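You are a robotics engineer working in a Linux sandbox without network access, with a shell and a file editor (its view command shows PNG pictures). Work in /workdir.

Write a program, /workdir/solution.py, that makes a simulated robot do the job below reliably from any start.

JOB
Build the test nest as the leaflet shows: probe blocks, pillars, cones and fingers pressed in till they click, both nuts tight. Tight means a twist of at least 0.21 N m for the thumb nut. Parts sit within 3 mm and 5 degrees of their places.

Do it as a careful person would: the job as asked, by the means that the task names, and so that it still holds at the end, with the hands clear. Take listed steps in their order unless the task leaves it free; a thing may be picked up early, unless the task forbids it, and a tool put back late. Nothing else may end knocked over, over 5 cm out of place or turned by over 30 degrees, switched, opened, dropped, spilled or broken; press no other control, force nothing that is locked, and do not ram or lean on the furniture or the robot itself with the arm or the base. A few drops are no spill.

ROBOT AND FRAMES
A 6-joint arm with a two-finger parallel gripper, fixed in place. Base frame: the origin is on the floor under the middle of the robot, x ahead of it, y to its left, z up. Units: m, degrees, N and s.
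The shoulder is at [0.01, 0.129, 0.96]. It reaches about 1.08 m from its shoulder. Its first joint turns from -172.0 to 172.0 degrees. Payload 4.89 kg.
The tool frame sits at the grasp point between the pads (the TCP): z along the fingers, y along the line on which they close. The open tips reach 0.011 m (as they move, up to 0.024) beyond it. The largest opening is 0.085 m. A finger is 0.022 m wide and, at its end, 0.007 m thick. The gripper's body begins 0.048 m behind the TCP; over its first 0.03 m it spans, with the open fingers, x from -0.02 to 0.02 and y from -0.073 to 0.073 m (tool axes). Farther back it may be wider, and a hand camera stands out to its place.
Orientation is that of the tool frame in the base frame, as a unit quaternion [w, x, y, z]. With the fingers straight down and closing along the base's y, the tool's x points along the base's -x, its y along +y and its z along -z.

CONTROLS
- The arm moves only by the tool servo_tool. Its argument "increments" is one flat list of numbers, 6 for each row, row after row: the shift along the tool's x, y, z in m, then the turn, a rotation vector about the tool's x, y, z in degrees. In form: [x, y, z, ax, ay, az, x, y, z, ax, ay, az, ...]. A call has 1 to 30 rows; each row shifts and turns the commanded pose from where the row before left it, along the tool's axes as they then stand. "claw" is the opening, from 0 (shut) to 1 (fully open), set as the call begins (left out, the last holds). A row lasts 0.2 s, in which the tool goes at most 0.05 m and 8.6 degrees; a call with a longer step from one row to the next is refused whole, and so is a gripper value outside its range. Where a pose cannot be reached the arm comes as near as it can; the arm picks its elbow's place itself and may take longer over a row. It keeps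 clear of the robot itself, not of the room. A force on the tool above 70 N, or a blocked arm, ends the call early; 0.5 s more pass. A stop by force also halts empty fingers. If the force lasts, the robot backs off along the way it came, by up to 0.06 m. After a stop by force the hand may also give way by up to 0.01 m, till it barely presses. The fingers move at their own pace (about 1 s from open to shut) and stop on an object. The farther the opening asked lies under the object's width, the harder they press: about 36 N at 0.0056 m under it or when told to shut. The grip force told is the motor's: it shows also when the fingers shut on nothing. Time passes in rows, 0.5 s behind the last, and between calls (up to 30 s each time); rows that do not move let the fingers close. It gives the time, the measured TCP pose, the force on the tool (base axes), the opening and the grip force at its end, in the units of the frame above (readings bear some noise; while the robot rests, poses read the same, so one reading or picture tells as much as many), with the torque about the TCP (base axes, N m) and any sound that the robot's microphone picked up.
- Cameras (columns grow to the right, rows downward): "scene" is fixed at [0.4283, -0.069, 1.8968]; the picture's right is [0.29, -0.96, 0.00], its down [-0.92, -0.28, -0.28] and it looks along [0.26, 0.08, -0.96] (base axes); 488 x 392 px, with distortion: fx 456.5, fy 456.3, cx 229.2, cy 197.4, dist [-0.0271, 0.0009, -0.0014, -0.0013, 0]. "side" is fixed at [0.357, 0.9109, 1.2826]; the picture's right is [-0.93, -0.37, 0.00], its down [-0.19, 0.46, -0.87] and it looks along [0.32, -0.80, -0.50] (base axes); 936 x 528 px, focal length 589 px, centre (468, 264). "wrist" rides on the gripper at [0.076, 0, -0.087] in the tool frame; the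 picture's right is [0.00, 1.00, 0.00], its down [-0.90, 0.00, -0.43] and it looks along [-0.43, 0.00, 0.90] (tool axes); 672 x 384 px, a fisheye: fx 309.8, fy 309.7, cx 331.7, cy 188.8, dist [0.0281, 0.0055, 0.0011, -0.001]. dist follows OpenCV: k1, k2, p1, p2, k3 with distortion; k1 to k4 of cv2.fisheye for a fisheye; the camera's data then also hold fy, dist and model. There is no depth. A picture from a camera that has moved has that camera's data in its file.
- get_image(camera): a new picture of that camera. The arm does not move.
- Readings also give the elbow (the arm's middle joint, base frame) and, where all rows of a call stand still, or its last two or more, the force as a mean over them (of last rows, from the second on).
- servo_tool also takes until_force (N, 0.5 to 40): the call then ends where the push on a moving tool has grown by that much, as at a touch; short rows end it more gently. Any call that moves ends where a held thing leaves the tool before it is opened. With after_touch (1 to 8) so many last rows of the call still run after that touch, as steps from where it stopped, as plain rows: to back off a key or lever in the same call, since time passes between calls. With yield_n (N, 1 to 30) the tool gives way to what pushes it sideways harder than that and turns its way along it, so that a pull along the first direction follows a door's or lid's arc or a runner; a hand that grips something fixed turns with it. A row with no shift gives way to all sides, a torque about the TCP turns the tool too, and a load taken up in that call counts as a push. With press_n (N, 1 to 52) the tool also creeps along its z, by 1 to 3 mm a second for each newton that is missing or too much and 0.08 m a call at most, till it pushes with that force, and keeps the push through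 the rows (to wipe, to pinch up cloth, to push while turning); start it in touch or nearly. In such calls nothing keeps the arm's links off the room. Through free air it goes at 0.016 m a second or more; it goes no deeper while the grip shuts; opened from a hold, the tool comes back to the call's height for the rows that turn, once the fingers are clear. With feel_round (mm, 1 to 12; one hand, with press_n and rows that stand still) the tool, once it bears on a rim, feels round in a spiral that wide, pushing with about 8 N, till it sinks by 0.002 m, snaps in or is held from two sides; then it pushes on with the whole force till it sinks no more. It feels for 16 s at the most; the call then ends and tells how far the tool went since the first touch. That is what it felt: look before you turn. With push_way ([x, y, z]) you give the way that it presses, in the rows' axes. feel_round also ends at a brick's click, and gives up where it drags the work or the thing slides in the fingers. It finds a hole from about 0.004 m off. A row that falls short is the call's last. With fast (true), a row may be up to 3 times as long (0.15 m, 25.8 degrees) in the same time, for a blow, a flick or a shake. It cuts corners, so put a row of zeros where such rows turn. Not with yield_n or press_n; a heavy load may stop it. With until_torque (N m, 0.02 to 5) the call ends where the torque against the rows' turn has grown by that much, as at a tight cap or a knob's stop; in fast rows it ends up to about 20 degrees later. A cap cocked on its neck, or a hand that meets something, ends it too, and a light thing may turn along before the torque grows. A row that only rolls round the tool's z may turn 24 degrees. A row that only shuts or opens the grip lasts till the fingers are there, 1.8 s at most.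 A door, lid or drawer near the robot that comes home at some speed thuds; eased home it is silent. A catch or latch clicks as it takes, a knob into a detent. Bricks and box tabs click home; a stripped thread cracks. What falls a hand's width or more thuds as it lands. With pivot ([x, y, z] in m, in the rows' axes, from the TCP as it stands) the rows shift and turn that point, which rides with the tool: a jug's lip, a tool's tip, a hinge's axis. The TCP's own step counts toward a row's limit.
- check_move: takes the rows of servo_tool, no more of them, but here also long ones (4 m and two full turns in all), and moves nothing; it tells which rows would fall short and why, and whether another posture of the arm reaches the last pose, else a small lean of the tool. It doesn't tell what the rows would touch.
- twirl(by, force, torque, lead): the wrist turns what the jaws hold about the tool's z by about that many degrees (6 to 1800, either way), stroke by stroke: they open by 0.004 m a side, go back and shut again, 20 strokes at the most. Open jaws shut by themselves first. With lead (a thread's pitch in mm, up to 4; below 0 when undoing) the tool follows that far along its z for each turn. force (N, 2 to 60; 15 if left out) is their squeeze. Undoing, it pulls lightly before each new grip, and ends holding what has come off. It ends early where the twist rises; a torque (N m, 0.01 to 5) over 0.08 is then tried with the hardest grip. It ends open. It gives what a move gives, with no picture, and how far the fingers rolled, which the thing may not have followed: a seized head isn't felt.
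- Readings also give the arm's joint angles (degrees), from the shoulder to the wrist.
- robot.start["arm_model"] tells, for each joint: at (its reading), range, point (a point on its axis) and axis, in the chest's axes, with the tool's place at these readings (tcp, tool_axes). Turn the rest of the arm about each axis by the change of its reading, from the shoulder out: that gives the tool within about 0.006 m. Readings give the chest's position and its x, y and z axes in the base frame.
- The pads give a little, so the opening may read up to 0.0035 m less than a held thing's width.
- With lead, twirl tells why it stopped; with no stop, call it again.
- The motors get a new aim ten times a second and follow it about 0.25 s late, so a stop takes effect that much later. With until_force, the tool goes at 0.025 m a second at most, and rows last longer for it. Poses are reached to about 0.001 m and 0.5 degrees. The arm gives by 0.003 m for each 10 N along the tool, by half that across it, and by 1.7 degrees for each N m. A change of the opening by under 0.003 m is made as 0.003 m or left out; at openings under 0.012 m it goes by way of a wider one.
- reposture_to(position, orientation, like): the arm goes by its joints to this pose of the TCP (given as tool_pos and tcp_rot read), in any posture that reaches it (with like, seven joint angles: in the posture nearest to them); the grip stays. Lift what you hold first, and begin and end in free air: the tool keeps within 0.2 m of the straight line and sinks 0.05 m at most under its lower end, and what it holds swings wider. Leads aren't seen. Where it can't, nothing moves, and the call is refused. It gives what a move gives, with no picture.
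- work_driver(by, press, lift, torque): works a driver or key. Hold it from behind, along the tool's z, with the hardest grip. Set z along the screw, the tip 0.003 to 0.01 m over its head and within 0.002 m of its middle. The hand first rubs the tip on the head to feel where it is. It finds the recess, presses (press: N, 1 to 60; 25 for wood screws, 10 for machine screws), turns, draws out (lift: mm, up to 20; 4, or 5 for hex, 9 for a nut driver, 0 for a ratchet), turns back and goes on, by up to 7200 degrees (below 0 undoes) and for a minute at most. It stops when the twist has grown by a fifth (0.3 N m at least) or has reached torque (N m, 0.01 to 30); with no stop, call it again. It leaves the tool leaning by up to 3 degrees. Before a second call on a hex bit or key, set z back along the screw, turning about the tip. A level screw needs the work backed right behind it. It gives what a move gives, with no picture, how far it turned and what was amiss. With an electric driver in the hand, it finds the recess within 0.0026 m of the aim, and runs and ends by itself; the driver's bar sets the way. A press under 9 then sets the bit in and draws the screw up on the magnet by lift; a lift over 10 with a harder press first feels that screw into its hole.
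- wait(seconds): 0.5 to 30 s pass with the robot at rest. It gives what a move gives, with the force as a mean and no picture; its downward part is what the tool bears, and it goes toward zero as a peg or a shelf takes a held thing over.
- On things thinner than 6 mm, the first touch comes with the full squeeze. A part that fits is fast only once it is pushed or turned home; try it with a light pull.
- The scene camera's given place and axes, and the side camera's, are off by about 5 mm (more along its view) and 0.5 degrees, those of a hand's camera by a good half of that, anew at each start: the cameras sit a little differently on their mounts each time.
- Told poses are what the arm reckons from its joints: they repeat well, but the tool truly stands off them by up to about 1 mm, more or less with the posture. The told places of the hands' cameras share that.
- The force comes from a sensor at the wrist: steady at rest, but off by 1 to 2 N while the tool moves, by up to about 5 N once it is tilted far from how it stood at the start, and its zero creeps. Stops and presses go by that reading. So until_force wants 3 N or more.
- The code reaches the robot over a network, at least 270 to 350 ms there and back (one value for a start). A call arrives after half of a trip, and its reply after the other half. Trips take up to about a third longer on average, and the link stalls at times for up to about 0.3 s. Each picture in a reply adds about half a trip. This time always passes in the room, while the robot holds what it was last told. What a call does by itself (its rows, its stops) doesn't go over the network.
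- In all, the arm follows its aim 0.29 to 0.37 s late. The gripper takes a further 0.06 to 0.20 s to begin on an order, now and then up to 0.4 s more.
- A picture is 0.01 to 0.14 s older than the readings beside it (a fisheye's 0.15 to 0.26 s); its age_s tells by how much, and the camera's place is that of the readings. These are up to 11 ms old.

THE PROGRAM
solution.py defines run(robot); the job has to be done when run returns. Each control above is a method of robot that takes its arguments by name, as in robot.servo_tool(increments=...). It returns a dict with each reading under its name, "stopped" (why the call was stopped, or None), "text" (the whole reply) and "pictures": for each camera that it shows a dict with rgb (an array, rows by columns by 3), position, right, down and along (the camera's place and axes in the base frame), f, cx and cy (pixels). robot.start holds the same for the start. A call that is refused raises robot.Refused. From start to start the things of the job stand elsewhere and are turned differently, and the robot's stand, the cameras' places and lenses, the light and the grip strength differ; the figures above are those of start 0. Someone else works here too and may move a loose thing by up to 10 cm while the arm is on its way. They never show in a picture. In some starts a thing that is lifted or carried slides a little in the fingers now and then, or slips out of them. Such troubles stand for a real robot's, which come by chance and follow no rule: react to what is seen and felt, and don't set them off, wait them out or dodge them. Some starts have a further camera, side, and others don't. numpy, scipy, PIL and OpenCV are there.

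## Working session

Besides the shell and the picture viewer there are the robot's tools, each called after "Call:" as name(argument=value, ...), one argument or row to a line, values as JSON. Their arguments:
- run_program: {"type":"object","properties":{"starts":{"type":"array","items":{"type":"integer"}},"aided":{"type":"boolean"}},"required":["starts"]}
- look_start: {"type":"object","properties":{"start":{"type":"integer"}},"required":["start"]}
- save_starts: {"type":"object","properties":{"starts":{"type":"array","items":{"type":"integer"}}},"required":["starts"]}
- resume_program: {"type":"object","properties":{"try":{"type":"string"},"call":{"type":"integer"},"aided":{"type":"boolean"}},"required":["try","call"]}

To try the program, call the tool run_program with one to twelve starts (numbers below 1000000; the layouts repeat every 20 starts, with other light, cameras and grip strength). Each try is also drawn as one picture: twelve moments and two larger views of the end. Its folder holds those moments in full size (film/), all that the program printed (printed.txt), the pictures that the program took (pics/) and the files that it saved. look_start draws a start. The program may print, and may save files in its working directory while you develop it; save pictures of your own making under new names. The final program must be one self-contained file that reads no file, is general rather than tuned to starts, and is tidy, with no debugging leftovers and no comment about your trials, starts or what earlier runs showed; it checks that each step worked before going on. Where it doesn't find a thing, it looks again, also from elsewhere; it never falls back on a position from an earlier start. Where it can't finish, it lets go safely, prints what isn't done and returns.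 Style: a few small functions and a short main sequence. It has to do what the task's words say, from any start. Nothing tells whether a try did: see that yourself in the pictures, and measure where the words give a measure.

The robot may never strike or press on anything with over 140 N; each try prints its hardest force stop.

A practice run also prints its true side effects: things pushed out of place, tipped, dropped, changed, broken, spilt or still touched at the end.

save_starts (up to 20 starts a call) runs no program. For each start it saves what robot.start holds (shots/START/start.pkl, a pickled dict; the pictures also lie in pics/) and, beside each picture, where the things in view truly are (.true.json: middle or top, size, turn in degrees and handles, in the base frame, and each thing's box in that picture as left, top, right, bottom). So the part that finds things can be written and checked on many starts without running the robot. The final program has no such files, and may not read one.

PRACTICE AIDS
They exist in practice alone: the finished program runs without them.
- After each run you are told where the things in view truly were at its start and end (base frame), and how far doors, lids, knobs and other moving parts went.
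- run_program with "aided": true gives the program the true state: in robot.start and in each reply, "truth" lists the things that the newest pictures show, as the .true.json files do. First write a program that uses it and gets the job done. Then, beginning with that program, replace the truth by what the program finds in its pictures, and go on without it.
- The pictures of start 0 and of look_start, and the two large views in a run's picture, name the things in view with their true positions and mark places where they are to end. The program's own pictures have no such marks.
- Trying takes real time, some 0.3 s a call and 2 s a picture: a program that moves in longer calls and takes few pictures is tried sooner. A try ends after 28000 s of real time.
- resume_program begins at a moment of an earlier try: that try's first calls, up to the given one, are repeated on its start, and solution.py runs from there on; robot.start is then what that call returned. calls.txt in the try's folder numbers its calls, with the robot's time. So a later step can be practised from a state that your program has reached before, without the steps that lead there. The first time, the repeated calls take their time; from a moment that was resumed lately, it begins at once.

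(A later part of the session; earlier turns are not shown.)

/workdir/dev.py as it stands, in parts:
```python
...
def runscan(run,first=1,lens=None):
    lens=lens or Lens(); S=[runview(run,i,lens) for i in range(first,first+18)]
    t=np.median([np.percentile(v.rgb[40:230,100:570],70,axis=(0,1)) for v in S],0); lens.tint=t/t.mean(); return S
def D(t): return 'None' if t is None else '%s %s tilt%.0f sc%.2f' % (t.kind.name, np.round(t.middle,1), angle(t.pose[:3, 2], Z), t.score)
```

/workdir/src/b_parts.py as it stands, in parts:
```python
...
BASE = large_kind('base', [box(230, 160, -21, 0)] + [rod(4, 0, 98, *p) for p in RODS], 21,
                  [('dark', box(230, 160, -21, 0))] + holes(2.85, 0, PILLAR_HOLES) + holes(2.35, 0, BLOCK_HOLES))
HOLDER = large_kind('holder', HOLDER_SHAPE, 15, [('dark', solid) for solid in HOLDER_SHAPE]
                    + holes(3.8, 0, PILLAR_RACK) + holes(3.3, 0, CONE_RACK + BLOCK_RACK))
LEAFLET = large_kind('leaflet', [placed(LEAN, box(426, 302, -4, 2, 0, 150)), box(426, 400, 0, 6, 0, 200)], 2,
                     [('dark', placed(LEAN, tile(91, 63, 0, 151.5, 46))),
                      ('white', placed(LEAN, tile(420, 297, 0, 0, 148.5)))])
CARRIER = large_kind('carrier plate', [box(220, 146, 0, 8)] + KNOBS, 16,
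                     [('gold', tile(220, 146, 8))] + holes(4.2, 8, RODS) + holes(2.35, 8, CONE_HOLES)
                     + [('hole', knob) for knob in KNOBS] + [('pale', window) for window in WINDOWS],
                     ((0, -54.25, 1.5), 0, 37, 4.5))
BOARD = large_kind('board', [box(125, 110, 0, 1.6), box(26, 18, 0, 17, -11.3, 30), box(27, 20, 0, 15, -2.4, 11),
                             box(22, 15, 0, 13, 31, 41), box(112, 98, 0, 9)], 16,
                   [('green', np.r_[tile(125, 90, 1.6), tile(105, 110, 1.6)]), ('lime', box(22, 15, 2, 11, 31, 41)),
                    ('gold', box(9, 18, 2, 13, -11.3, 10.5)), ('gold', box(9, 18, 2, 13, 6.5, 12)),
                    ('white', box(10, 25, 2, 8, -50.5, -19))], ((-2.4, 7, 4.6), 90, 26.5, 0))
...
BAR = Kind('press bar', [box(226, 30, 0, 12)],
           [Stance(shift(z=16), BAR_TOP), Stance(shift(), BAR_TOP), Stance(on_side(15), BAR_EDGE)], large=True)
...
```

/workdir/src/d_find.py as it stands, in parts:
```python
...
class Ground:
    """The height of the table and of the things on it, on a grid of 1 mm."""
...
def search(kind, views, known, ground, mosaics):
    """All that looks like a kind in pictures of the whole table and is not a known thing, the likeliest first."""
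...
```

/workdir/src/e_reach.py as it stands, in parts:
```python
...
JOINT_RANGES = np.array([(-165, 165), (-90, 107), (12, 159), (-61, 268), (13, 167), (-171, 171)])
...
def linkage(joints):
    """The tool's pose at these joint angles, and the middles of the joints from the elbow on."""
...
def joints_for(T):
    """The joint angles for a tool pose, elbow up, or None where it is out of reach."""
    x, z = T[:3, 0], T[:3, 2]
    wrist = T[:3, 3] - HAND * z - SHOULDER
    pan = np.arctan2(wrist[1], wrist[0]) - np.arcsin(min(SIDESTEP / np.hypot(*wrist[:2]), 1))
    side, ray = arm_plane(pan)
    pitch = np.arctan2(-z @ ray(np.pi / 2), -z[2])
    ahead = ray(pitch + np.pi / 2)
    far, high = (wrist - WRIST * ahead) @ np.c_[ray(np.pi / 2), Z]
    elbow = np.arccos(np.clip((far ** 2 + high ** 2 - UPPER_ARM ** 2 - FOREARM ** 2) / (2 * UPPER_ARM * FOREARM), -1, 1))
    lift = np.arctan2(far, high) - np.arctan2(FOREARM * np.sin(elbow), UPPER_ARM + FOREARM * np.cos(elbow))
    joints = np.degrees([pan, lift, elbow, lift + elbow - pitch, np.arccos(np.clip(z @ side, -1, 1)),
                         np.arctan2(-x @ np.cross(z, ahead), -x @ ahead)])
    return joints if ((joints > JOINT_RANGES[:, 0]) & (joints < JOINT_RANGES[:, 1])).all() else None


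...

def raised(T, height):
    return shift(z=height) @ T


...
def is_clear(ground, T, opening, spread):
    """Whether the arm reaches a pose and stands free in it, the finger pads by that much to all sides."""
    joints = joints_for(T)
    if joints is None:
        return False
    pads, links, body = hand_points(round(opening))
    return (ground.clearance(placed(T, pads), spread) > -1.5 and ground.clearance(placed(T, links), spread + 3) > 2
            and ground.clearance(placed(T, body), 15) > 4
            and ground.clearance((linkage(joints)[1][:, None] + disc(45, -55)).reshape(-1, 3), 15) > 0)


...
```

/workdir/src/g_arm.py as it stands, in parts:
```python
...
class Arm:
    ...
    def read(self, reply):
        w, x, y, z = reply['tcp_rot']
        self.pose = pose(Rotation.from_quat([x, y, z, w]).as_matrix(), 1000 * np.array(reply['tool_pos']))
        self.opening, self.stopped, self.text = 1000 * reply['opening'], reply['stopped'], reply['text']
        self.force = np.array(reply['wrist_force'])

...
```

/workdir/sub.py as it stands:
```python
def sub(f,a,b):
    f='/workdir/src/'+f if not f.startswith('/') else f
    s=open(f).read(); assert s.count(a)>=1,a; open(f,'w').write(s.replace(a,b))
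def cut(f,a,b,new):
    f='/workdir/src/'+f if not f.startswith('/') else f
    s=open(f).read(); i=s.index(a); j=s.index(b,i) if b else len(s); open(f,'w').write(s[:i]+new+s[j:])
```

```bash
cd /workdir; cat src/h_cell.py src/i_handle.py src/z_main.py
```

```text
# ------------------------------------------------------------------ knowing where things are

LARGE_KINDS = (HOLDER, BASE, CARRIER, BOARD, LEAFLET, BAR)
SMALL_KINDS = (RED, BLUE, NUT, YELLOW, PILLAR, FINGER, SLEEVE, CONE)
UNSEEN = Thing(Kind('all that may stand there', [box(900, 1600, 0, 125, 700), np.r_[
    tile(400, 1600, 0, 960), tile(250, 1600, 260, 1035)]], []), [], shift(z=TABLE))
NO_LOAD = np.zeros((1, 3))


def camera_poses(target, distance):
    """Tool poses that turn the camera on a point, in groups from straight above to well aslant."""
    bearing = np.degrees(np.arctan2(target[1], target[0]))
    for lean, sides in ((0, (0,)), (12, (0,)), (24, (0, 60, -60)), (36, (0, 60, -60))):
        yield [shift(*target) @ turn(Z, bearing + side) @ turn(Y, -lean) @ turn(Z, yaw) @ turn(X, 180)
               @ shift(z=-distance) @ turn(X, -8) @ inv(CAMERA) for side in sides for yaw in range(0, 360, 30)]


def dark_clutter(views, things):
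    """Points on the rests and trays that stand among the known things."""
    image, places = mosaic(views, Ground([]), 14, 3, 0)
    dark = ndimage.binary_opening(image.max(axis=2) < 0.55, np.ones((3, 3)))
    return places[dark & (Ground(things).at(places, 15) < TABLE + 1)]


class Cell:
    """The arm, its camera, and what is known of the things on the table."""

    def __init__(self, robot):
        self.arm, self.lens = Arm(robot), Lens()
        self.things, self.hints, self.clutter = [], [], ()
        self.held = None  # the thing in the hand, its pose in the tool's frame

    def one(self, kind):
        return next(thing for thing in self.things if thing.kind is kind)

    def ground(self, without=None):
        return Ground([thing for thing in self.things if thing is not without], self.clutter)

    def tops(self, without=None):
        """The ground that small things may rest on."""
        return Ground([thing for thing in self.things if thing.kind.large and thing.kind is not LEAFLET
                       and thing is not without])

    def go(self, goal, ground):
        """Bring the tool to a pose by a way that clears everything."""
        arm, held = self.arm, self.held
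        load = placed(held.pose, surface(held.kind.solids, 10)) if held else NO_LOAD
        turns = route(ground, arm.pose, goal, arm.opening, load)
        if turns is None:
            raise Setback('no free way leads there')
        poses = steps(arm.pose, turns[0], 40) + swing(*turns, 47) + steps(turns[1], goal, 30)
        arm.travel([B for A, B in zip([arm.pose] + poses, poses) if not np.allclose(A, B)] + [goal])

    def picture(self):
        return View(self.arm.robot.get_image(camera='wrist')['pictures']['wrist'], self.lens, self.arm.opening)

    def look(self, target, distance, ground, sides=(0,)):
        """Pictures of a point from as nearly above as the arm can, moved sideways by each of sides."""
        arm, mark = self.arm, np.array([[*target[:2], max(target[2] + 12, ground.at(target))]])
        for group in camera_poses(target, distance):
            for T in sorted(filter(in_reach, group), key=lambda T: strain(T, arm.pose, 1)):
                stops = [T @ shift(y=side) for side in sides]
                if all(is_roomy(ground, U, arm.opening, NO_LOAD)
                       and ground.in_sight(mark, placed(U, CAMERA[:3, 3]))[0] for U in stops):
                    views = []
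                    for U in stops:
                        self.go(U, ground)
                        views.append(self.picture())
                    return views
        return self.look(target, distance + 40, ground, sides) if distance < 400 else []

    def scan(self, stagger):
        """Pictures of the whole table."""
        self.arm.grip(0)
        ground, views, way = Ground(self.things + [UNSEEN]), [], -1 if self.arm.pose[1, 3] > 0 else 1
        for x in (450, 630, 810):
            for y in range(-520, 560, 210)[::way]:
                views += self.look(np.array([x + stagger / 2, y + stagger, TABLE]), 330, ground)
            way = -way
        tint = np.median([np.percentile(view.rgb[40:230, 100:570], 70, axis=(0, 1)) for view in views], axis=0)
        self.lens.tint = tint / tint.mean()
        return views

    def take_stock(self, views, kinds):
        """Find all loose things of these kinds anew in pictures of the whole table."""
        self.things = [thing for thing in self.things if thing.seated or thing.kind not in kinds]
        self.hints = [hint for hint in self.hints if hint.kind not in kinds]
        ground, mosaics = Ground([]) if kinds[0].large else self.tops(), {}
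        for kind in kinds:
            missing = kind.count - sum(thing.kind is kind for thing in self.things)
            found = search(kind, views, self.things, ground, mosaics)[:missing + 4] if missing else []
            sure = [thing for thing in found[:missing] if thing.score > 0.42]
            self.things += sure
            self.hints += [thing for thing in found[len(sure):] if thing.score > 0.25]

    def survey(self, stagger=0):
        views = self.scan(stagger)
        self.take_stock(views, LARGE_KINDS)
        if not {BASE, HOLDER, LEAFLET} <= {thing.kind for thing in self.things}:
            raise Setback('the base, the holder and the leaflet were not all found')
        if not self.lens.calibrated:
            self.calibrate()
            self.take_stock(views, LARGE_KINDS)
        self.take_stock(views, SMALL_KINDS)
        self.clutter = dark_clutter(views, self.things)

    def calibrate(self):
        """Learn how the camera sits on its mount, from pictures of the base taken from all sides."""
        base, ground, views = self.one(BASE), self.ground(), []
        above = [T for group in islice(camera_poses(base.middle, 280), 2) for T in group[::3]
                 if is_roomy(ground, T, self.arm.opening, NO_LOAD)]
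        for T in sorted(above, key=lambda T: joints_for(T)[5]):
            self.go(T, ground)
            views.append(self.picture())
        body, holes = base.marks[:1], base.marks[1:]
        T = fit(body, base.pose, views, (10, 10, 0, 0, 0, 5), 10, mount_slack=(3, 3, 0, 0.1, 0.1, 0.1))
        for reach, slack in ((4, (3, 3, 0, 0, 0, 1)), (2, (3, 3, 1, 0, 0, 1))):
            T = fit(holes, T, views, slack, reach, mount_slack=(3, 3, 3, 0.4, 0.4, 0.4))
        if agreement(holes, T, views) < 0.5:
            self.lens.mount = np.eye(4)
            raise Setback('the holes of the base were not made out')
        self.lens.calibrated = True

    def inspect(self, thing):
        """Look closely where a thing was seen. Gives the thing as it is now, or None if it is gone."""
        large = thing.kind.large
        self.arm.grip(0)
        views = self.look(thing.middle, 240 if large else 175, self.ground(), (-45, 45) if large else (-35, 35))
        self.things = [other for other in self.things if other is not thing]
        self.hints = [hint for hint in self.hints if hint is not thing]
        if not views:
            return None
        tops = self.tops()
        found = identify(thing, views, tops, 9)
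        if found.score < 0.5:
            nearby = search(thing.kind, views, self.things, Ground([]) if large else tops, {})[:2]
            found = max([found] + [identify(other, views, tops, 3) for other in nearby], key=lambda other: other.score)
        if found.score < 0.42 or any(is_same_place(found, other) for other in self.things):
            return None
        for i, other in enumerate(self.things):
            if not other.kind.large and not other.seated and norm(other.middle - found.middle) < 70:
                fresh = identify(other, views, tops, 4.5)
                self.things[i] = fresh if fresh.score > 0.55 and not is_same_place(fresh, found) else other
        self.things.append(found)
        return found

    def loose(self, kind):
        """Loose things of a kind as they were last seen, the handiest first, and then what else may be one."""
        things = [thing for thing in self.things if thing.kind is kind and not thing.seated]
        things.sort(key=lambda thing: -thing.score - is_upright(thing))
        return things, [hint for hint in self.hints if hint.kind is kind]


# ------------------------------------------------------------------ handling a part

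RACK = {RED: [shift(-75, 30) @ turn(Z, 90)], BLUE: [shift(-5, 30)], YELLOW: [shift(70, 30)],
        PILLAR: [shift(*p) for p in PILLAR_RACK], CONE: [shift(*p) for p in CONE_RACK]}
FREE_SPOTS = [shift(x, y) for y in (-70, -5) for x in (50, 0, -50)]
ROD_TOP = 98


@dataclass
class Move:
    thing: Thing
    grasp: Grasp
    host: Thing        # what it is put on
    goal: np.ndarray   # its pose there, in the host's frame
    rise: float        # how far over that pose it hangs free
    finish: callable


def turnings(kind):
    return [turn(Z, yaw) for yaw in (range(0, 360, 15) if is_round(kind) else (0,) if kind.hold else (0, 180))]


def entry(kind, seat):
    """How far over its seat a part begins to engage."""
    return ROD_TOP - seat[2, 3] + 25 * 0 if kind in (CARRIER, SLEEVE, BAR, NUT) else 20 if kind is BOARD else kind.peg_length


def plan(cell, thing, host, goals, goal_up, margin, steepest, rise, finish):
    ground, kind = cell.ground(thing), thing.kind
    candidates = plate_grasps(kind) if kind.hold else grasps(thing, goal_up, margin, steepest)
    choice = choose_grasp(thing, [host.pose @ goal for goal in goals], ground, list(candidates), rise)
    return choice and Move(thing, choice[0], host, inv(host.pose) @ choice[1], rise, finish)


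def vacant(cell, thing, spots, room):
    """Those places on the holder that have nothing near them."""
    holder, ground = cell.one(HOLDER), cell.ground(thing)
    return [spot for spot in spots if ground.at(placed(holder.pose @ spot, disc(room, 0)), 15).max() < holder.pose[2, 3] + 3
            and norm(placed(holder.pose @ spot, (0, 0, 0))[:2] - thing.middle[:2]) > 5]


def plan_fitting(cell, thing, host, seat):
    """The move that takes an upright part to its seat."""
    kind = thing.kind
    if thing.pose[2, 2] < 0.8:
        return None
    steepest = angle(thing.pose[:3, 2], Z) + (0.5 if kind is NUT else 21)
    finish = press_in if kind.pegs else screw_on if kind is NUT else lower_on
    return plan(cell, thing, host, [seat @ R for R in turnings(kind)], Z, 2.5, steepest, entry(kind, seat) + 14, finish)


def plan_standing(cell, thing):
    """The move that stands a part up on the holder."""
    kind = thing.kind
    spots = vacant(cell, thing, RACK.get(kind, FREE_SPOTS), 10)
    goals = [spot @ R for spot in spots for R in turnings(kind)]
    return plan(cell, thing, cell.one(HOLDER), goals, Z, 1 - 0.63 * kind.peg_length, 76, kind.peg_length + 14, set_down)


def plan_laying(cell, thing):
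    """The move that lays a part on the holder, well turned for standing it up."""
    kind, holder, up = thing.kind, cell.one(HOLDER), thing.pose[2, :3]
    side = unit(up * (1, 1, 0)) if is_round(kind) else Y * np.sign(up[1])
    lying = np.array([np.cross(side, -Z) * -1, -Z, side])
    lying[0] = np.cross(lying[1], lying[2])
    rest = pose(lying, -lying @ kind.middle + Z * np.ptp(kind.solids[0] @ side) / 2)
    goals = [spot @ turn(Z, yaw) @ rest for spot in vacant(cell, thing, FREE_SPOTS, 15)[:2] for yaw in (0, 30, -30, 60, -60)]
    return plan(cell, thing, holder, goals, side, 0.5, 55, 25, set_down)


def plan_next(cell, thing, host, seat):
    move = plan_fitting(cell, thing, cell.one(host), seat)
    if move:
        return move
    standing = plan_standing(cell, thing)
    enough = 0 if thing.kind is CONE else 0.35
    if is_upright(thing) or standing and (standing.grasp.worth > enough or covers(cell.one(HOLDER), thing.middle, -20)):
        return standing
    laying = plan_laying(cell, thing)
    return laying if laying and not (standing and standing.grasp.worth > laying.grasp.worth - 0.2) else standing


def pick(cell, move):
    """Take a thing as planned and lift it clear."""
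    arm, thing, grasp = cell.arm, move.thing, move.grasp
    T = thing.pose @ grasp.hold
    arm.grip(grasp.opening)
    cell.go(backed_off(T, 50), cell.ground())
    arm.settle(backed_off(T, 30))
    if arm.feel_to(T):
        short = arm.pose[2, 3] - T[2, 3]
        arm.move(backed_off(arm.pose, 1 if short < 2.5 else 40))
        if short >= 2.5:
            raise Setback(f'the fingers met something {short:.0f} mm short of the {thing.kind.name}')
    arm.grip(0)
    if not -4.5 < arm.opening - grasp.width < 2:
        missed = arm.opening
        arm.grip(grasp.opening)
        arm.move(backed_off(arm.pose, 50))
        raise Setback(f'the fingers shut to {missed:.1f} mm on the {thing.kind.name}')
    in_hand = inv(arm.pose) @ thing.pose
    in_hand[1, 3] = inv(grasp.hold)[1, 3]
    cell.things.remove(thing)
    cell.held = replace(thing, pose=in_hand)
    arm.move(raised(arm.pose, 50))


def aim(cell, move):
    """Hang the held thing over its goal and look at both. Gives the tool's pose for that goal."""
    arm, held, host, ground = cell.arm, cell.held, move.host, cell.ground()
    cell.go(raised(host.pose @ move.goal @ inv(held.pose), move.rise), ground)
    if arm.opening < move.grasp.width - 6:
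        raise Setback(f'the {held.kind.name} has slipped out')
    view = cell.picture()
    T = arm.pose @ held.pose
    slack = (1.5, 0.3, 1.5, 0.5, 4, 0.5) if not held.kind.large else (2, 1, 2, 4, 3, 1)
    T = fit(held.marks, T, [view], slack, 6, frame=arm.pose @ shift(z=tip(arm.opening) - 5))
    held.pose, held.score = inv(arm.pose) @ T, agreement(held.marks, T, [view])
    view.hide(held.kind.solids, T)
    host.pose = fit(host.marks[1:], host.pose, [view], (1, 1, 0.5, 0, 0, 0.2), 4, ground)
    host.score = agreement(host.marks, host.pose, [view], ground)
    return host.pose @ move.goal @ inv(held.pose)


def let_go(cell, move, T, seated):
    """Open the fingers, note that the held thing is at pose T, and draw the hand up."""
    cell.arm.grip(move.grasp.opening)
    cell.things.append(replace(cell.held, pose=T, seated=seated, score=1))
    cell.held = None
    cell.arm.move(backed_off(cell.arm.pose, 45))


def set_down(cell, move):
    arm, depth = cell.arm, move.rise - 14 if move.goal[2, 2] > 0.9 else 0
    T = aim(cell, move)
    arm.settle(raised(T, depth + 4))
    arm.feel_to(raised(T, move.grasp.short - 1), 4)
    if depth and arm.pose[2, 3] - T[2, 3] > (depth + move.grasp.short) / 2:
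        arm.press(10)
    let_go(cell, move, move.host.pose @ move.goal, False)
    return False


def press_in(cell, move):
    arm = cell.arm
    for _ in range(3):
        T = aim(cell, move)
        arm.settle(raised(T, move.rise - 11))
        if arm.press(25):
            let_go(cell, move, move.host.pose @ move.goal, True)
            return True
        arm.move(raised(arm.pose, move.rise))
    raise Setback(f'the {move.thing.kind.name} did not click')


def lower_on(cell, move):
    arm = cell.arm
    T = aim(cell, move)
    arm.settle(raised(T, move.rise - 10))
    for _ in range(4):
        arm.feel_to(raised(T, move.grasp.short - 1), 5)
        if arm.pose[2, 3] - T[2, 3] < move.grasp.short + 2.5:
            let_go(cell, move, move.host.pose @ move.goal, True)
            return True
        arm.press(10)
        T[:2, 3] = arm.pose[:2, 3]
    raise Setback(f'the {move.thing.kind.name} did not go down')


def screw_on(cell, move):
    raise Setback('todo')


# ------------------------------------------------------------------ the job

STEPS = ([(RED, BASE, shift(-40, 18) @ turn(Z, 90)), (YELLOW, BASE, shift(34, 22)), (BLUE, BASE, shift(0, -28))]
         + [(PILLAR, BASE, shift(*p)) for p in PILLAR_HOLES] + [(CARRIER, BASE, shift(z=25))]
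         + [(CONE, CARRIER, shift(*p, 8)) for p in CONE_HOLES] + [(BOARD, CARRIER, shift(z=8))]
         + [(SLEEVE, BASE, shift(*p, 33)) for p in RODS] + [(BAR, BASE, shift(z=73))]
         + [(NUT, BASE, shift(*p, 85)) for p in RODS] + [(FINGER, BAR, shift(*p, 12)) for p in FINGER_HOLES])


def next_move(cell, kind, host, seat):
    things, hints = cell.loose(kind)
    for thing in filter(None, map(cell.inspect, things + hints)):
        move = plan_next(cell, thing, host, seat)
        if move:
            return move
    raise Setback(f'no {kind.name} can be taken')


def install(cell, kind, host, seat):
    for _ in range(6):
        try:
            move = next_move(cell, kind, host, seat)
            pick(cell, move)
            if move.finish(cell, move):
                return
        except Setback as setback:
            print(setback)
            if cell.held:
                raise
    raise Setback('gave up')


def run(robot):
    cell = Cell(robot)
    cell.survey()
    for step in STEPS:
        install(cell, *step)
```

```bash
cd /workdir; cat build.py harness.py show.py sub.py dev.py t17.py
```

```text
"""build.py final | dev [to] | resume RUN STEP [to]"""
import sys,glob,base64,pickle
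src=''.join(open(f).read() for f in sorted(glob.glob('/workdir/src/*.py')))
a=sys.argv[1:]
if a[0]!='final':
    state,fr=None,0
    if a[0]=='resume':
        raw=open(f'/workdir/runs/{a[1]}/state{a[2]}.pkl','rb').read(); state=base64.b64encode(raw).decode(); fr=int(a[2]); print('call',pickle.loads(raw)[1]); a=a[2:]
    src+=f'\n_STATE,_FROM,_TO={state!r},{fr},{int(a[1]) if len(a)>1 else 99}\n'+open('/workdir/harness.py').read()
compile(src,'s','exec'); open('/workdir/solution.py','w').write(src)


# ================= dev harness
import sys, pickle, time, base64, traceback
np.set_printoptions(precision=1, suppress=True, linewidth=200)
_KINDS = {k.name: k for k in LARGE_KINDS + SMALL_KINDS}
_S = dict(calls=0, pics=0, t=0, step=-1)
_STD = ('t','tool_pos','tcp_rot','wrist_force','ft_torque','opening','grip_force','joint angles','elbow','chest position','chest axes',"joints allow a turn about the tool's z of")
def _ser(ts): return [(t.kind.name, [s.marks is t.marks for s in t.kind.stances].index(True), t.pose, float(t.score), t.seated) for t in ts]
def _des(L): return [Thing(_KINDS[a], _KINDS[a].stances[i].marks, T, s, se) for a, i, T, s, se in L]
def _d(t): return 'None' if t is None else '%s %s tilt%.0f yaw%.0f sc%.2f' % (t.kind.name, t.middle, angle(t.pose[:3, 2], Z), np.degrees(np.arctan2(*t.pose[1::-1, 0 if is_upright(t) else 2])), t.score)
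class _Robot:
    def __init__(s, r): s.r = r; s.start = r.start; s.Refused = r.Refused
    def __getattr__(s, name):
        def f(**kw):
            _S['calls'] += 1
            o = getattr(s.r, name)(**kw)
            if name == 'get_image':
                _S['pics'] += 1; return o
            _S['t'] = o['t']
            extra = [l for l in o['text'].split('\n') if l.split(':')[0] not in _STD]
            k = {a: b for a, b in kw.items() if a not in ('increments', 'push_way')}
            if 'claw' in k: k['claw'] = round(k['claw'] * 85, 1)
            print('   %s c%d t%.0f n%d %s p%s F%s M%s o%.1f %s %s' % ('.' if not k and not extra else '-', _S['calls'], o['t'], len(kw.get('increments', ())) // 6, k or '', 1000 * np.array(o['tool_pos']), o['wrist_force'], o['ft_torque'], 1000 * o['opening'], o['stopped'] or '', ' | '.join(extra)))
            return o
        return f
def _wrap(owner, name, after):
    f = getattr(owner, name) if owner else globals()[name]
    def g(*a, **k):
        r = f(*a, **k); after(r, *a, **k); return r
    setattr(owner, name, g) if owner else globals().__setitem__(name, g)
_LOG = []
def _state(cell): return dict(things=_ser(cell.things), hints=_ser(cell.hints), clutter=np.float32(cell.clutter), mount=cell.lens.mount, tint=cell.lens.tint)
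def _pic(v, cell):
    v.n = _S['pics']; pickle.dump(dict(rgb=v.rgb, told=v.told, focal=v.focal, middle=v.middle, bend=v.bend, free=np.packbits(v.free), state={k: x for k, x in _state(cell).items() if k != 'clutter'}, held=_ser([cell.held]) if cell.held else None, tool=cell.arm.pose, opening=cell.arm.opening), open('p%d.pkl' % v.n, 'wb'))
_wrap(Cell, 'picture', _pic)
_wrap(Cell, 'inspect', lambda r, cell, t: (print('  inspect p%d' % _S['pics'], _d(t), '->', _d(r)), pickle.dump(_ser([r] if r else []), open('r%d.pkl' % _S['pics'], 'wb'))))
_wrap(Cell, 'survey', lambda r, cell, *a: print('  survey p%d mount' % _S['pics'], between(np.eye(4), cell.lens.mount), *['\n    ' + _d(t) for t in cell.things], '\n    hints', [(t.kind.name, round(float(t.score), 2)) for t in cell.hints]))
_wrap(None, 'next_move', lambda m, *a: print('  move', m.thing.kind.name, m.finish.__name__, 'goal', m.goal[:3, 3], 'up%.1f' % m.goal[2, 2], 'w%.0f worth%.2f short%.1f spread%d' % (m.grasp.width, m.grasp.worth, m.grasp.short, m.grasp.spread), 'pick tilt%.0f cam%.1f' % (angle((m.thing.pose @ m.grasp.hold)[:3, 2], -Z), (m.thing.pose @ m.grasp.hold)[2, 0]), 'slant%.0f' % angle((m.goal @ m.grasp.hold)[:3, 2], -Z), 'at', (m.thing.pose @ m.grasp.hold)[:3, 3]))
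_aim = aim
def aim(cell, move, *a):
    h0, b0 = cell.held.pose, move.host.pose
    T = _aim(cell, move, *a); F = shift(z=tip(cell.arm.opening) - 5)
    print('  aim p%d held' % _S['pics'], between(F, cell.held.pose @ inv(h0) @ F), 'sc%.2f' % cell.held.score, 'host', between(b0, move.host.pose), 'sc%.2f' % move.host.score, 'T', T[:3, 3])
    pickle.dump(_ser([replace(cell.held, pose=cell.arm.pose @ cell.held.pose), move.host]), open('r%d.pkl' % _S['pics'], 'wb'))
    return T
_install = install
def install(cell, kind, *a):
    _S['step'] += 1
    if _S['step'] < _FROM: return
    if _S['step'] >= _TO: raise KeyboardInterrupt
    print('STEP %d %s c%d t%.0f real%.0f cpu%.0f' % (_S['step'], kind.name, _S['calls'], _S['t'], time.time() - _S['t0'], time.process_time()))
    pickle.dump((_state(cell), _S['calls'], _S['pics']), open('state%d.pkl' % _S['step'], 'wb'))
    return _install(cell, kind, *a)
if _STATE:
    _survey = Cell.survey
    def _load(cell, *a):
        st, _S['calls'], _ = pickle.loads(base64.b64decode(_STATE))
        cell.things, cell.hints, cell.clutter = _des(st['things']), _des(st['hints']), st['clutter']
        cell.lens.mount, cell.lens.tint, cell.lens.calibrated = st['mount'], st['tint'], True
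        Cell.survey = _survey
    Cell.survey = _load
_run = run
def run(robot):
    out = sys.stdout; sys.stdout = open('out.txt', 'w', buffering=1); _S['t0'] = time.time(); end = 'end'
    try:
        _run(_Robot(robot))
    except KeyboardInterrupt:
        pass
    except Exception as e:
        traceback.print_exc(file=sys.stdout); end = repr(e)
    print('END step %d t%.0f real%.0f cpu%.0f %s' % (_S['step'], _S['t'], time.time() - _S['t0'], time.process_time(), end))
    sys.stdout = out; print('step', _S['step'], end)
"""show.py RUN p1 p2 ...  [h=half]: crops round the result of each picture"""
exec(open('/workdir/dev.py').read())
ims=[];run=sys.argv[1];half=90;size=450;cols=3
for a in sys.argv[2:]:
    if a[0]=='h': half=int(a[1:]); continue
    if a[0]=='s': size=int(a[1:]); continue
    if a[0]=='c': cols=int(a[1:]); continue
    if '_' in a: run=a; continue
    i=int(a); v=runview(run,i)
    try: R=result(run,i)
    except IndexError:
        try: R=result(run,i+1)
        except IndexError: R=[]
    if half==0:
        im=draw(v,[(t.marks,t.pose) for t in R],text=a); im[v.free==0]=im[v.free==0]*.8+(40,0,0); ims.append(im)
    else: ims.append(draw(v,[(t.marks,t.pose) for t in R],R[0].middle if R else placed(v.pose,(0,-24,173)),half,size,run[-4:]+' '+a))
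sheet(ims,min(cols,len(ims)))
def sub(f,a,b):
    f='/workdir/src/'+f if not f.startswith('/') else f
    s=open(f).read(); assert s.count(a)>=1,a; open(f,'w').write(s.replace(a,b))
def cut(f,a,b,new):
    f='/workdir/src/'+f if not f.startswith('/') else f
    s=open(f).read(); i=s.index(a); j=s.index(b,i) if b else len(s); open(f,'w').write(s[:i]+new+s[j:])
import pickle,json,glob,sys,time
exec(''.join(open(f).read() for f in sorted(glob.glob('/workdir/src/[a-y]_*.py'))))
np.set_printoptions(precision=2,suppress=True,linewidth=220)
TRUTH=json.load(open('/workdir/data/truth.json'))
def load(n,lens=None):
    L=pickle.load(open(f'/workdir/data/{n}.pkl','rb')); lens=lens or Lens()
    V=[]
    for l in L:
        v=View(l['pic'],lens,l['o']['opening']*1000); v.tag=l.get('tag',''); V.append(v)
    return V
def truth(n,name): return [t for t in TRUTH[str(n)] if name in t['name']]
def draw(view,items,centre=None,half=60,size=360,text=''):
    if centre is None: im=view.rgb.copy(); s=1; o=np.zeros(2)
    else:
        c=view.pixels(np.array(centre)).round().astype(int); o=c-half; s=size/(2*half)
        c=np.clip(c,-50,720)
        im=np.pad(view.rgb,((500,500),(500,500),(0,0)))[c[1]-half+500:c[1]+half+500,c[0]-half+500:c[0]+half+500]
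        im=cv2.resize(im,(size,size),interpolation=cv2.INTER_CUBIC)
    for marks,T in items:
        for sh,(P,uv,n) in outline(marks,T,view).items():
            e=edge_strength(view,sh,uv,n)
            for p,k in zip((uv-o+.5)*s-.5,e): cv2.circle(im,tuple((p*16).astype(int)),16,(0,255,0) if k>.5 else (255,0,255),-1,cv2.LINE_AA,4)
    cv2.putText(im,text,(4,16),0,.5,(255,255,0),2);cv2.putText(im,text,(4,16),0,.5,(0,0,0),1)
    return im
def sheet(ims,cols,out='/workdir/v/a.jpg'):
    ims=list(ims)
    while len(ims)%cols: ims.append(ims[0]*0)
    cv2.imwrite(out,np.vstack([np.hstack(ims[i:i+cols]) for i in range(0,len(ims),cols)])[:,:,::-1],[1,90])
MOUNTS=pickle.load(open('/workdir/data/mounts.pkl','rb'))
def loadc(n): return load(n,Lens(MOUNTS[n]))
def closeups(V,name): return [(v,1000*np.array(eval(v.tag[v.tag.index('['):]))) for v in V if name in v.tag and '[' in v.tag]
def patch(view,T,w,h,res):
    u=(np.arange(int(w/res))+.5)*res-w/2; v=h/2-(np.arange(int(h/res))+.5)*res
    P=placed(T,np.stack(np.broadcast_arrays(u[None],v[:,None],0),-1))
    return cv2.remap(view.rgb,np.float32(view.pixels(P)),None,cv2.INTER_CUBIC)
def grid(im,res,step=5):
    im=np.ascontiguousarray(im); h,w=im.shape[:2]
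    for i in range(-60,61):
        for j in range(-60,61):
            x,y=int(w/2+i*step/res),int(h/2-j*step/res)
            if 0<=x<w and 0<=y<h: cv2.circle(im,(x,y),2 if i==0 or j==0 else 1,(255,0,255),-1)
    return im
KINDS={k.name:k for k in (HOLDER,BASE,CARRIER,BOARD,LEAFLET,BAR,RED,BLUE,YELLOW,NUT,PILLAR,SLEEVE,FINGER,CONE)}
def loadk(n): return [Thing(KINDS[a],KINDS[a].stances[i].marks,T,s) for a,i,T,s in pickle.load(open(f'/workdir/data/k{n}.pkl','rb'))]
def loads(n):
    V=loadc(n); S=[v for v in V if v.tag=='survey']
    t=np.median([np.percentile(v.rgb[40:230,100:570],70,axis=(0,1)) for v in S],0); V[0].lens.tint=t/t.mean()
    return V,S
def topview(S,things,g=None,step=1.1):
    im,P=mosaic(S,g or Ground([t for t in things if t.kind.large and t.kind is not LEAFLET]),8,step,0); im=np.ascontiguousarray(np.clip(im[::-1,::-1]*190,0,255).astype(np.uint8))
    for t in things:
        for s in t.kind.solids:
            c=placed(t.pose,s); uv=np.c_[P[0,-1,1]-c[:,1],P[-1,0,0]-c[:,0]]/step
            cv2.polylines(im,[cv2.convexHull(np.int32(uv*16))],True,(255,0,255),1,cv2.LINE_AA,4)
        cv2.putText(im,'%s%.0f'%(t.kind.name[:2],t.score*100),tuple(np.int32(uv.max(0))),0,.45,(200,0,0),1,cv2.LINE_AA)
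    return im
def des(L): return [Thing(KINDS[a],KINDS[a].stances[i].marks,T,s,se) for a,i,T,s,se in L]
def runview(run,i,lens=None):
    d=pickle.load(open(glob.glob(f'/workdir/runs/{run}*/p{i}.pkl')[0],'rb')); v=View.__new__(View)
    v.rgb,v.told,v.focal,v.middle,v.bend,v.shades=d['rgb'],d['told'],d['focal'],d['middle'],d['bend'],{}
    v.free=np.unpackbits(d['free']).reshape(v.rgb.shape[:2]); v.lens=lens or Lens(d['state']['mount'],d['state']['tint'])
    v.things=des(d['state']['things']); v.tool=d['tool']; v.opening=d['opening']; v.held=d['held'] and des(d['held'])[0]
    return v
def result(run,i): return des(pickle.load(open(glob.glob(f'/workdir/runs/{run}*/r{i}.pkl')[0],'rb')))
def runscan(run,first=1,lens=None):
    lens=lens or Lens(); S=[runview(run,i,lens) for i in range(first,first+18)]
    t=np.median([np.percentile(v.rgb[40:230,100:570],70,axis=(0,1)) for v in S],0); lens.tint=t/t.mean(); return S
def D(t): return 'None' if t is None else '%s %s tilt%.0f sc%.2f' % (t.kind.name, np.round(t.middle,1), angle(t.pose[:3, 2], Z), t.score)
# kinematic mock: checks planning and routes on the cached layouts
exec(open('dev.py').read()); exec(open('src/z_main.py').read())
import traceback
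class Mock:
    class Refused(Exception): pass
    def __init__(s,n):
        s.start=pickle.load(open(f'shots/{n}/start.pkl','rb')); s.T=Arm(s).pose; s.o=85; s.t=0; s.pics=0; s.cell=None; s.width=0
    def reply(s,text='',stopped=None):
        x,y,z,w=Rotation.from_matrix(s.T[:3,:3]).as_quat()
        return dict(tcp_rot=[w,x,y,z],tool_pos=s.T[:3,3]/1000,opening=s.o/1000,stopped=stopped,text=text,wrist_force=[0,0,0],ft_torque=[0,0,0],t=s.t)
    def servo_tool(s,increments,claw=None,**k):
        R=np.reshape(increments,(-1,6)); assert len(R)<=30; s.t+=.2*len(R)+.85
        for r in R:
            assert norm(r[:3])<=.05 and (norm(r[3:])<=8.6), r
            s.T=s.T@twist(r*(1000,1000,1000,1,1,1))
            if not in_reach(s.T): print('[unreach]',end='')
        if claw is not None: s.o=max(claw*85,s.width if claw==0 and s.T[2,3]<s.zgrip+3 else 0); s.t+=.5
        return s.reply('heard: snap' if 'press_n' in k else '')
    def get_image(s,camera): s.pics+=1; s.t+=.5; return dict(pictures=dict(wrist=s.start['pictures']['wrist']))
fit=lambda m,T,*a,**k:T
agreement=lambda *a,**k:1
identify=lambda t,*a:replace(t,score=1)
_pick=pick
def pick(cell,move):
    r=cell.arm.robot; r.width=move.grasp.width; r.zgrip=(move.thing.pose@move.grasp.hold)[2,3]; _pick(cell,move); r.zgrip=-1
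def screw_on(cell,move): return lower_on(cell,move)
for n in map(int,sys.argv[1:]):
    K=[t for t in loadk(n+100) if t.score>.56 and not(t.kind is BAR and n in(11,13,19)) and not (t.kind is CONE and t.middle[2]>756) or t.kind is BASE]
    r=Mock(n); r.zgrip=-1; c=Cell(r); t0=time.time(); print(n,end=': ')
    print('scan',len(c.scan(0)),end=' '); c.things=K; p=r.pics; c.calibrate(); print('cal',r.pics-p,end=' '); c.clutter=dark_clutter(loads(n)[1],K)
    for kind,host,seat in STEPS:
        if not c.loose(kind)[0] or not any(t.kind is host for t in c.things): continue
        try:
            for i in range(4):
                m=next_move(c,kind,host,seat); pick(c,m)
                if m.finish(c,m): break
        except Setback as e:
            print('[%s: %s @%s]'%(kind.name,e,[f.name for f in traceback.extract_tb(e.__traceback__)][1:-1]),end=' ')
            if c.held: c.things.append(replace(c.held,pose=c.one(host).pose@seat,seated=True)); c.held=None
            else: t=c.loose(kind)[0][0]; t.pose=c.one(host).pose@seat; t.seated=True
    print('t%.0f pics%d cpu%.0fs'%(r.t,r.pics,time.time()-t0),flush=True)
```

View /workdir/start0/pics/000_side.png

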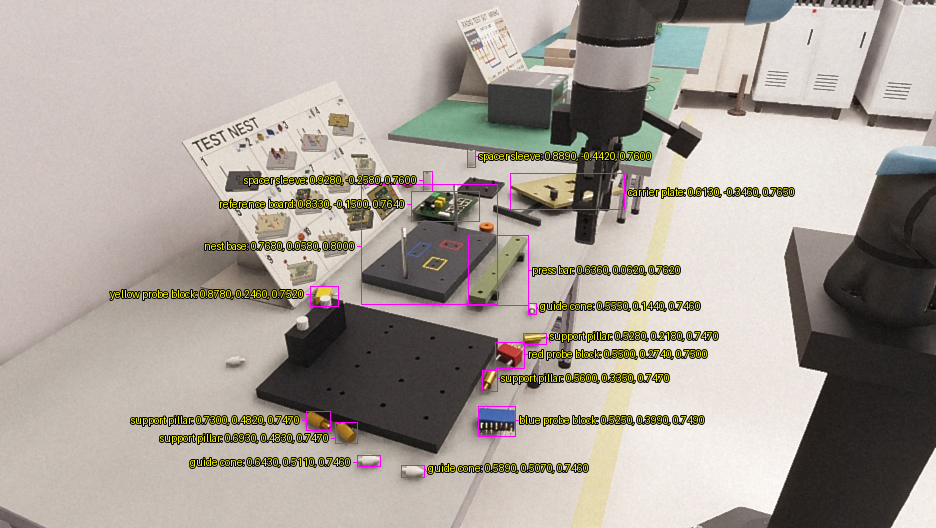

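```bash
cd /workdir; ls runs v data | head -120; cat runs/010_start36/out.txt | cut -c1-220 | tail -40
```

```text
data:
0.pkl
1.pkl
10.pkl
11.pkl
12.pkl
13.pkl
14.pkl
15.pkl
16.pkl
17.pkl
18.pkl
19.pkl
2.pkl
3.pkl
4.pkl
5.pkl
6.pkl
7.pkl
8.pkl
9.pkl
big0.pkl
big10.pkl
ca.pkl
cb.pkl
cx.pkl
holder.pkl
k0.pkl
k1.pkl
k10.pkl
k100.pkl
k101.pkl
k102.pkl
k103.pkl
k104.pkl
k105.pkl
k106.pkl
k107.pkl
k108.pkl
k109.pkl
k11.pkl
k110.pkl
k111.pkl
k112.pkl
k113.pkl
k114.pkl
k115.pkl
k116.pkl
k117.pkl
k118.pkl
k119.pkl
k12.pkl
k13.pkl
k14.pkl
k15.pkl
k16.pkl
k17.pkl
k18.pkl
k19.pkl
k2.pkl
k3.pkl
k4.pkl
k5.pkl
k6.pkl
k7.pkl
k8.pkl
k9.pkl
mounts.pkl
truth.json

runs:
002_start0
003_start1
003_start3
004_start1
005_start1
006_start1
007_start0
007_start1
007_start2
007_start3
007_start4
007_start5
007_start6
007_start7
007_start8
007_start9
008_start10
008_start11
008_start12
008_start13
008_start14
008_start15
008_start16
008_start17
008_start18
008_start19
009_start21
009_start34
009_start36
010_start21
010_start34
010_start36

v:
a.jpg
a.png
b.jpg
b.png
m0.jpg
m1.jpg
m2.jpg
m3.jpg
m4.jpg
  aim p29 held [-1.6  0.  -1.  -0.   1.5  0.1] sc0.75 host [ 1.7 -0.6  0.9 -0.   0.  -0. ] sc0.63 T [632.6 500.3 776.3]
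   . c70 t156 n1  p[633.1 500.6 790.7] F[-1.1, 3.9, -1.4] M[-0.46, -0.09, 0.07] o32.1  
   . c71 t157 n1  p[632.3 499.8 789.8] F[-1.1, 4.0, -1.6] M[-0.47, -0.09, 0.06] o32.1  
   . c72 t158 n1  p[632.9 500.5 790.9] F[-0.8, 3.7, -1.5] M[-0.46, -0.05, 0.03] o32.1  
   - c73 t160 n5 {'until_force': 4} p[632.5 500.6 786.7] F[-1.1, 3.2, -0.9] M[-0.43, -0.07, 0.04] o32.1 stopped in row 4: the force on the tool changed by as much as was asked; the commanded pose now lies on the row's li
   - c74 t164 n2 {'press_n': 10, 'feel_round': 4} p[634.6 502.1 779. ] F[-0.9, 3.9, -0.5] M[-0.43, -0.08, 0.07] o32.1 stopped in row 2: it sank and bears again, or is held from two sides; the commanded pose is now the me
   - c75 t166 n1 {'claw': np.float64(39.0)} p[634.6 502.1 779. ] F[-0.9, 3.8, -1.1] M[-0.42, -0.07, 0.06] o38.7  mean force: [-0.94, 3.88, -1.19]
   . c76 t167 n2  p[634.3 502.  824.3] F[-0.9, 3.7, -2.0] M[-0.51, -0.07, 0.05] o38.7  
   - c77 t169 n1 {'claw': 0.0} p[634.1 501.6 824.1] F[-0.8, 3.7, -1.8] M[-0.5, -0.06, 0.03] o0.0  mean force: [-0.89, 3.74, -1.85]
Traceback (most recent call last):
  File "solution.py", line 1365, in run
    _run(_Robot(robot))
    ~~~~^^^^^^^^^^^^^^^
  File "solution.py", line 1296, in run
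    install(cell, *step)
    ~~~~~~~^^^^^^^^^^^^^
  File "solution.py", line 1352, in install
    return _install(cell, kind, *a)
  File "solution.py", line 1281, in install
    move = next_move(cell, kind, host, seat)
  File "solution.py", line 1328, in g
    r = f(*a, **k); after(r, *a, **k); return r
  File "solution.py", line 1271, in next_move
    for thing in filter(None, map(cell.inspect, things + hints)):
                 ~~~~~~^^^^^^^^^^^^^^^^^^^^^^^^^^^^^^^^^^^^^^^^^
  File "solution.py", line 1328, in g
    r = f(*a, **k); after(r, *a, **k); return r
  File "solution.py", line 1061, in inspect
    views = self.look(thing.middle, 240 if large else 175, self.ground(), (-45, 45) if large else (-35, 35))
  File "solution.py", line 994, in look
    for T in sorted(filter(in_reach, group), key=lambda T: strain(T, arm.pose, 1)):
             ~~~~~~^^^^^^^^^^^^^^^^^^^^^^^^^^^^^^^^^^^^^^^^^^^^^^^^^^^^^^^^^^^^^^^
  File "solution.py", line 994, in <lambda>
    for T in sorted(filter(in_reach, group), key=lambda T: strain(T, arm.pose, 1)):
                                                           ~~~~~~^^^^^^^^^^^^^^^^
  File "solution.py", line 871, in strain
    return norm((joints - (0, 0, 80, 0, 90, 0)) * (0, 0, 1, 0, 1, 0.3)) + travel * norm(joints - joints_for(other))
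                                                                                        ~~~~~~~^~~~~~~~~~~~~~~~~~~
TypeError: unsupported operand type(s) for -: 'float' and 'NoneType'
END step 0 t169 real165 cpu41 TypeError("unsupported operand type(s) for -: 'float' and 'NoneType'")
```

```bash
cd /workdir; export OMP_NUM_THREADS=1 OPENBLAS_NUM_THREADS=1
cat > e1.py <<'EOF'
from sub import *
sub('e_reach.py','''    """The joint angles for a tool pose, elbow up, or None where it is out of reach."""''','''    """The joint angles for a tool pose, elbow up."""''')
cut('e_reach.py','    joints = np.degrees([pan, lift, elbow, lift + elbow - pitch','def raised','''    return np.degrees([pan, lift, elbow, lift + elbow - pitch, np.arccos(np.clip(z @ side, -1, 1)),
                       np.arctan2(-x @ np.cross(z, ahead), -x @ ahead)])


def in_reach(T):
    joints = joints_for(T)
    return ((joints > JOINT_RANGES[:, 0]) & (joints < JOINT_RANGES[:, 1])).all()


''')
sub('e_reach.py','''    joints = joints_for(T)
    if joints is None:
        return False
    pads''','''    if not in_reach(T):
        return False
    pads''')
sub('e_reach.py','''(linkage(joints)[1][:, None]''','''(linkage(joints_for(T))[1][:, None]''')
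EOF
python e1.py
cat > t18.py <<'EOF'
exec(open('dev.py').read())
for run in sys.argv[1:]:
    S=runscan(run); m={}
    for k in (HOLDER,BASE,LEAFLET,CARRIER,BOARD,BAR):
        t0=time.time(); F=search(k,S,[],Ground([]),m)
        print(run,[D(t) for t in F[:3]],'%.1fs'%(time.time()-t0))
EOF
python t18.py 010_start34 & python t18.py 010_start21 > o2.txt; wait; cat o2.txt; cat runs/010_start21/out.txt | head -50 | cut -c1-200 | tail -22
```

```text
010_start34 ['holder [701.3 360.3 747.5] tilt0 sc0.25', 'holder [ 718.9 -222.2  747.5] tilt0 sc0.12', 'holder [737.9  46.3 747.5] tilt0 sc0.09'] 4.1s
010_start34 ['base [777.8  46.7 750.5] tilt0 sc0.29', 'base [ 777.2 -128.5  750.5] tilt0 sc0.19', 'base [652.6 361.4 750.5] tilt0 sc0.16'] 3.0s
010_start34 ['leaflet [1021.2  133.   871.4] tilt0 sc0.58', 'leaflet [639.4 453.4 871.4] tilt0 sc0.26', 'leaflet [443.  368.1 871.4] tilt0 sc0.25'] 2.3s
010_start34 ['carrier plate [ 625.7 -225.4  765.5] tilt1 sc0.50', 'carrier plate [669.2 691.7 757.3] tilt14 sc0.07', 'carrier plate [542.9 693.3 755.7] tilt14 sc0.05'] 3.3s
010_start34 ['board [ 791.3 -195.7  759.6] tilt8 sc0.59', 'board [ 617.6 -281.6  760.5] tilt6 sc0.12', 'board [682.8  64.1 766.5] tilt4 sc0.11'] 2.5s
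010_start34 ['press bar [633.9  50.4 767.4] tilt4 sc0.66', 'press bar [447.4 756.9 735.5] tilt43 sc0.42', 'press bar [ 441.1 -714.2  753.6] tilt93 sc0.40'] 5.9s
010_start21 ['holder [602.4 408.4 747.5] tilt0 sc0.59', 'holder [616.6 123.4 747.5] tilt0 sc0.11', 'holder [ 770.7 -163.6  747.5] tilt0 sc0.11'] 4.1s
010_start21 ['base [644.1 108.6 750.5] tilt0 sc0.58', 'base [ 540.9 -199.7  750.5] tilt0 sc0.21', 'base [662.5 414.  750.5] tilt0 sc0.16'] 3.2s
010_start21 ['leaflet [762.4 550.  871.4] tilt0 sc0.28', 'leaflet [339.5 100.4 871.4] tilt0 sc0.25', 'leaflet [733.3  -1.5 871.4] tilt0 sc0.23'] 2.0s
010_start21 ['carrier plate [ 540.6 -203.2  758.8] tilt0 sc0.65', 'carrier plate [478.5 389.8 763.4] tilt10 sc0.06', 'carrier plate [477.5 182.  760. ] tilt16 sc0.06'] 3.7s
010_start21 ['board [ 713.9 -105.3  758.5] tilt1 sc0.65', 'board [ 545.7 -259.8  760.7] tilt0 sc0.15', 'board [460.7 179.9 762.2] tilt9 sc0.12'] 2.4s
010_start21 ['press bar [494.3 123.7 762.4] tilt0 sc0.77', 'press bar [412.7  17.8 755.7] tilt87 sc0.26'] 2.3s
   - c20 t35 n7  p[676.2 118.3 963.3] F[-0.2, -0.7, 0.2] M[0.06, -0.01, -0.03] o0.0  mean force: [-0.46, 0.08, -0.16]
   - c22 t38 n7  p[671.9 340.9 964.7] F[-1.5, -0.5, 0.3] M[0.07, -0.21, -0.01] o0.0  mean force: [-1.33, -0.12, 0.46]
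   - c24 t42 n9  p[673.2 513.7 964. ] F[-0.5, -0.9, -0.6] M[0.11, -0.04, -0.06] o0.0  mean force: [-0.17, -0.32, -0.19]
   - c26 t46 n11  p[813.  484.7 964.5] F[-0.1, -0.5, 0.4] M[0.04, -0.03, 0.02] o0.0  mean force: [0.26, -0.28, 0.41]
   - c28 t49 n7  p[802.7 274.1 964.3] F[0.6, 0.3, 0.7] M[-0.07, 0.07, 0.02] o0.0  mean force: [0.43, -0.17, 0.38]
   - c30 t52 n7  p[792.5  67.1 964. ] F[0.5, 0.4, 0.4] M[-0.08, 0.06, 0.03] o0.0  mean force: [0.27, -0.18, 0.08]
   - c32 t55 n7  p[ 781.9 -137.   963.9] F[0.3, 1.1, 0.8] M[-0.16, 0.05, 0.02] o0.0  mean force: [-0.09, 0.26, 0.8]
   - c34 t58 n7  p[ 773.6 -339.2  964.1] F[-0.3, 1.1, 0.6] M[-0.14, -0.03, -0.03] o0.0  mean force: [0.03, 0.33, 0.45]
   - c36 t61 n8  p[ 764.1 -517.9  963.5] F[-0.2, 0.9, 0.7] M[-0.09, 0.0, -0.01] o0.0  mean force: [-0.33, 0.43, 0.79]
Traceback (most recent call last):
  File "solution.py", line 1365, in run
    _run(_Robot(robot))
    ~~~~^^^^^^^^^^^^^^^
  File "solution.py", line 1294, in run
    cell.survey()
    ~~~~~~~~~~~^^
  File "solution.py", line 1328, in g
    r = f(*a, **k); after(r, *a, **k); return r
  File "solution.py", line 1033, in survey
    raise Setback('the base, the holder and the leaflet were not all found')
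<run_path>.Setback: the base, the holder and the leaflet were not all found
END step -1 t61 real81 cpu23 Setback('the base, the holder and the leaflet were not all found')
```

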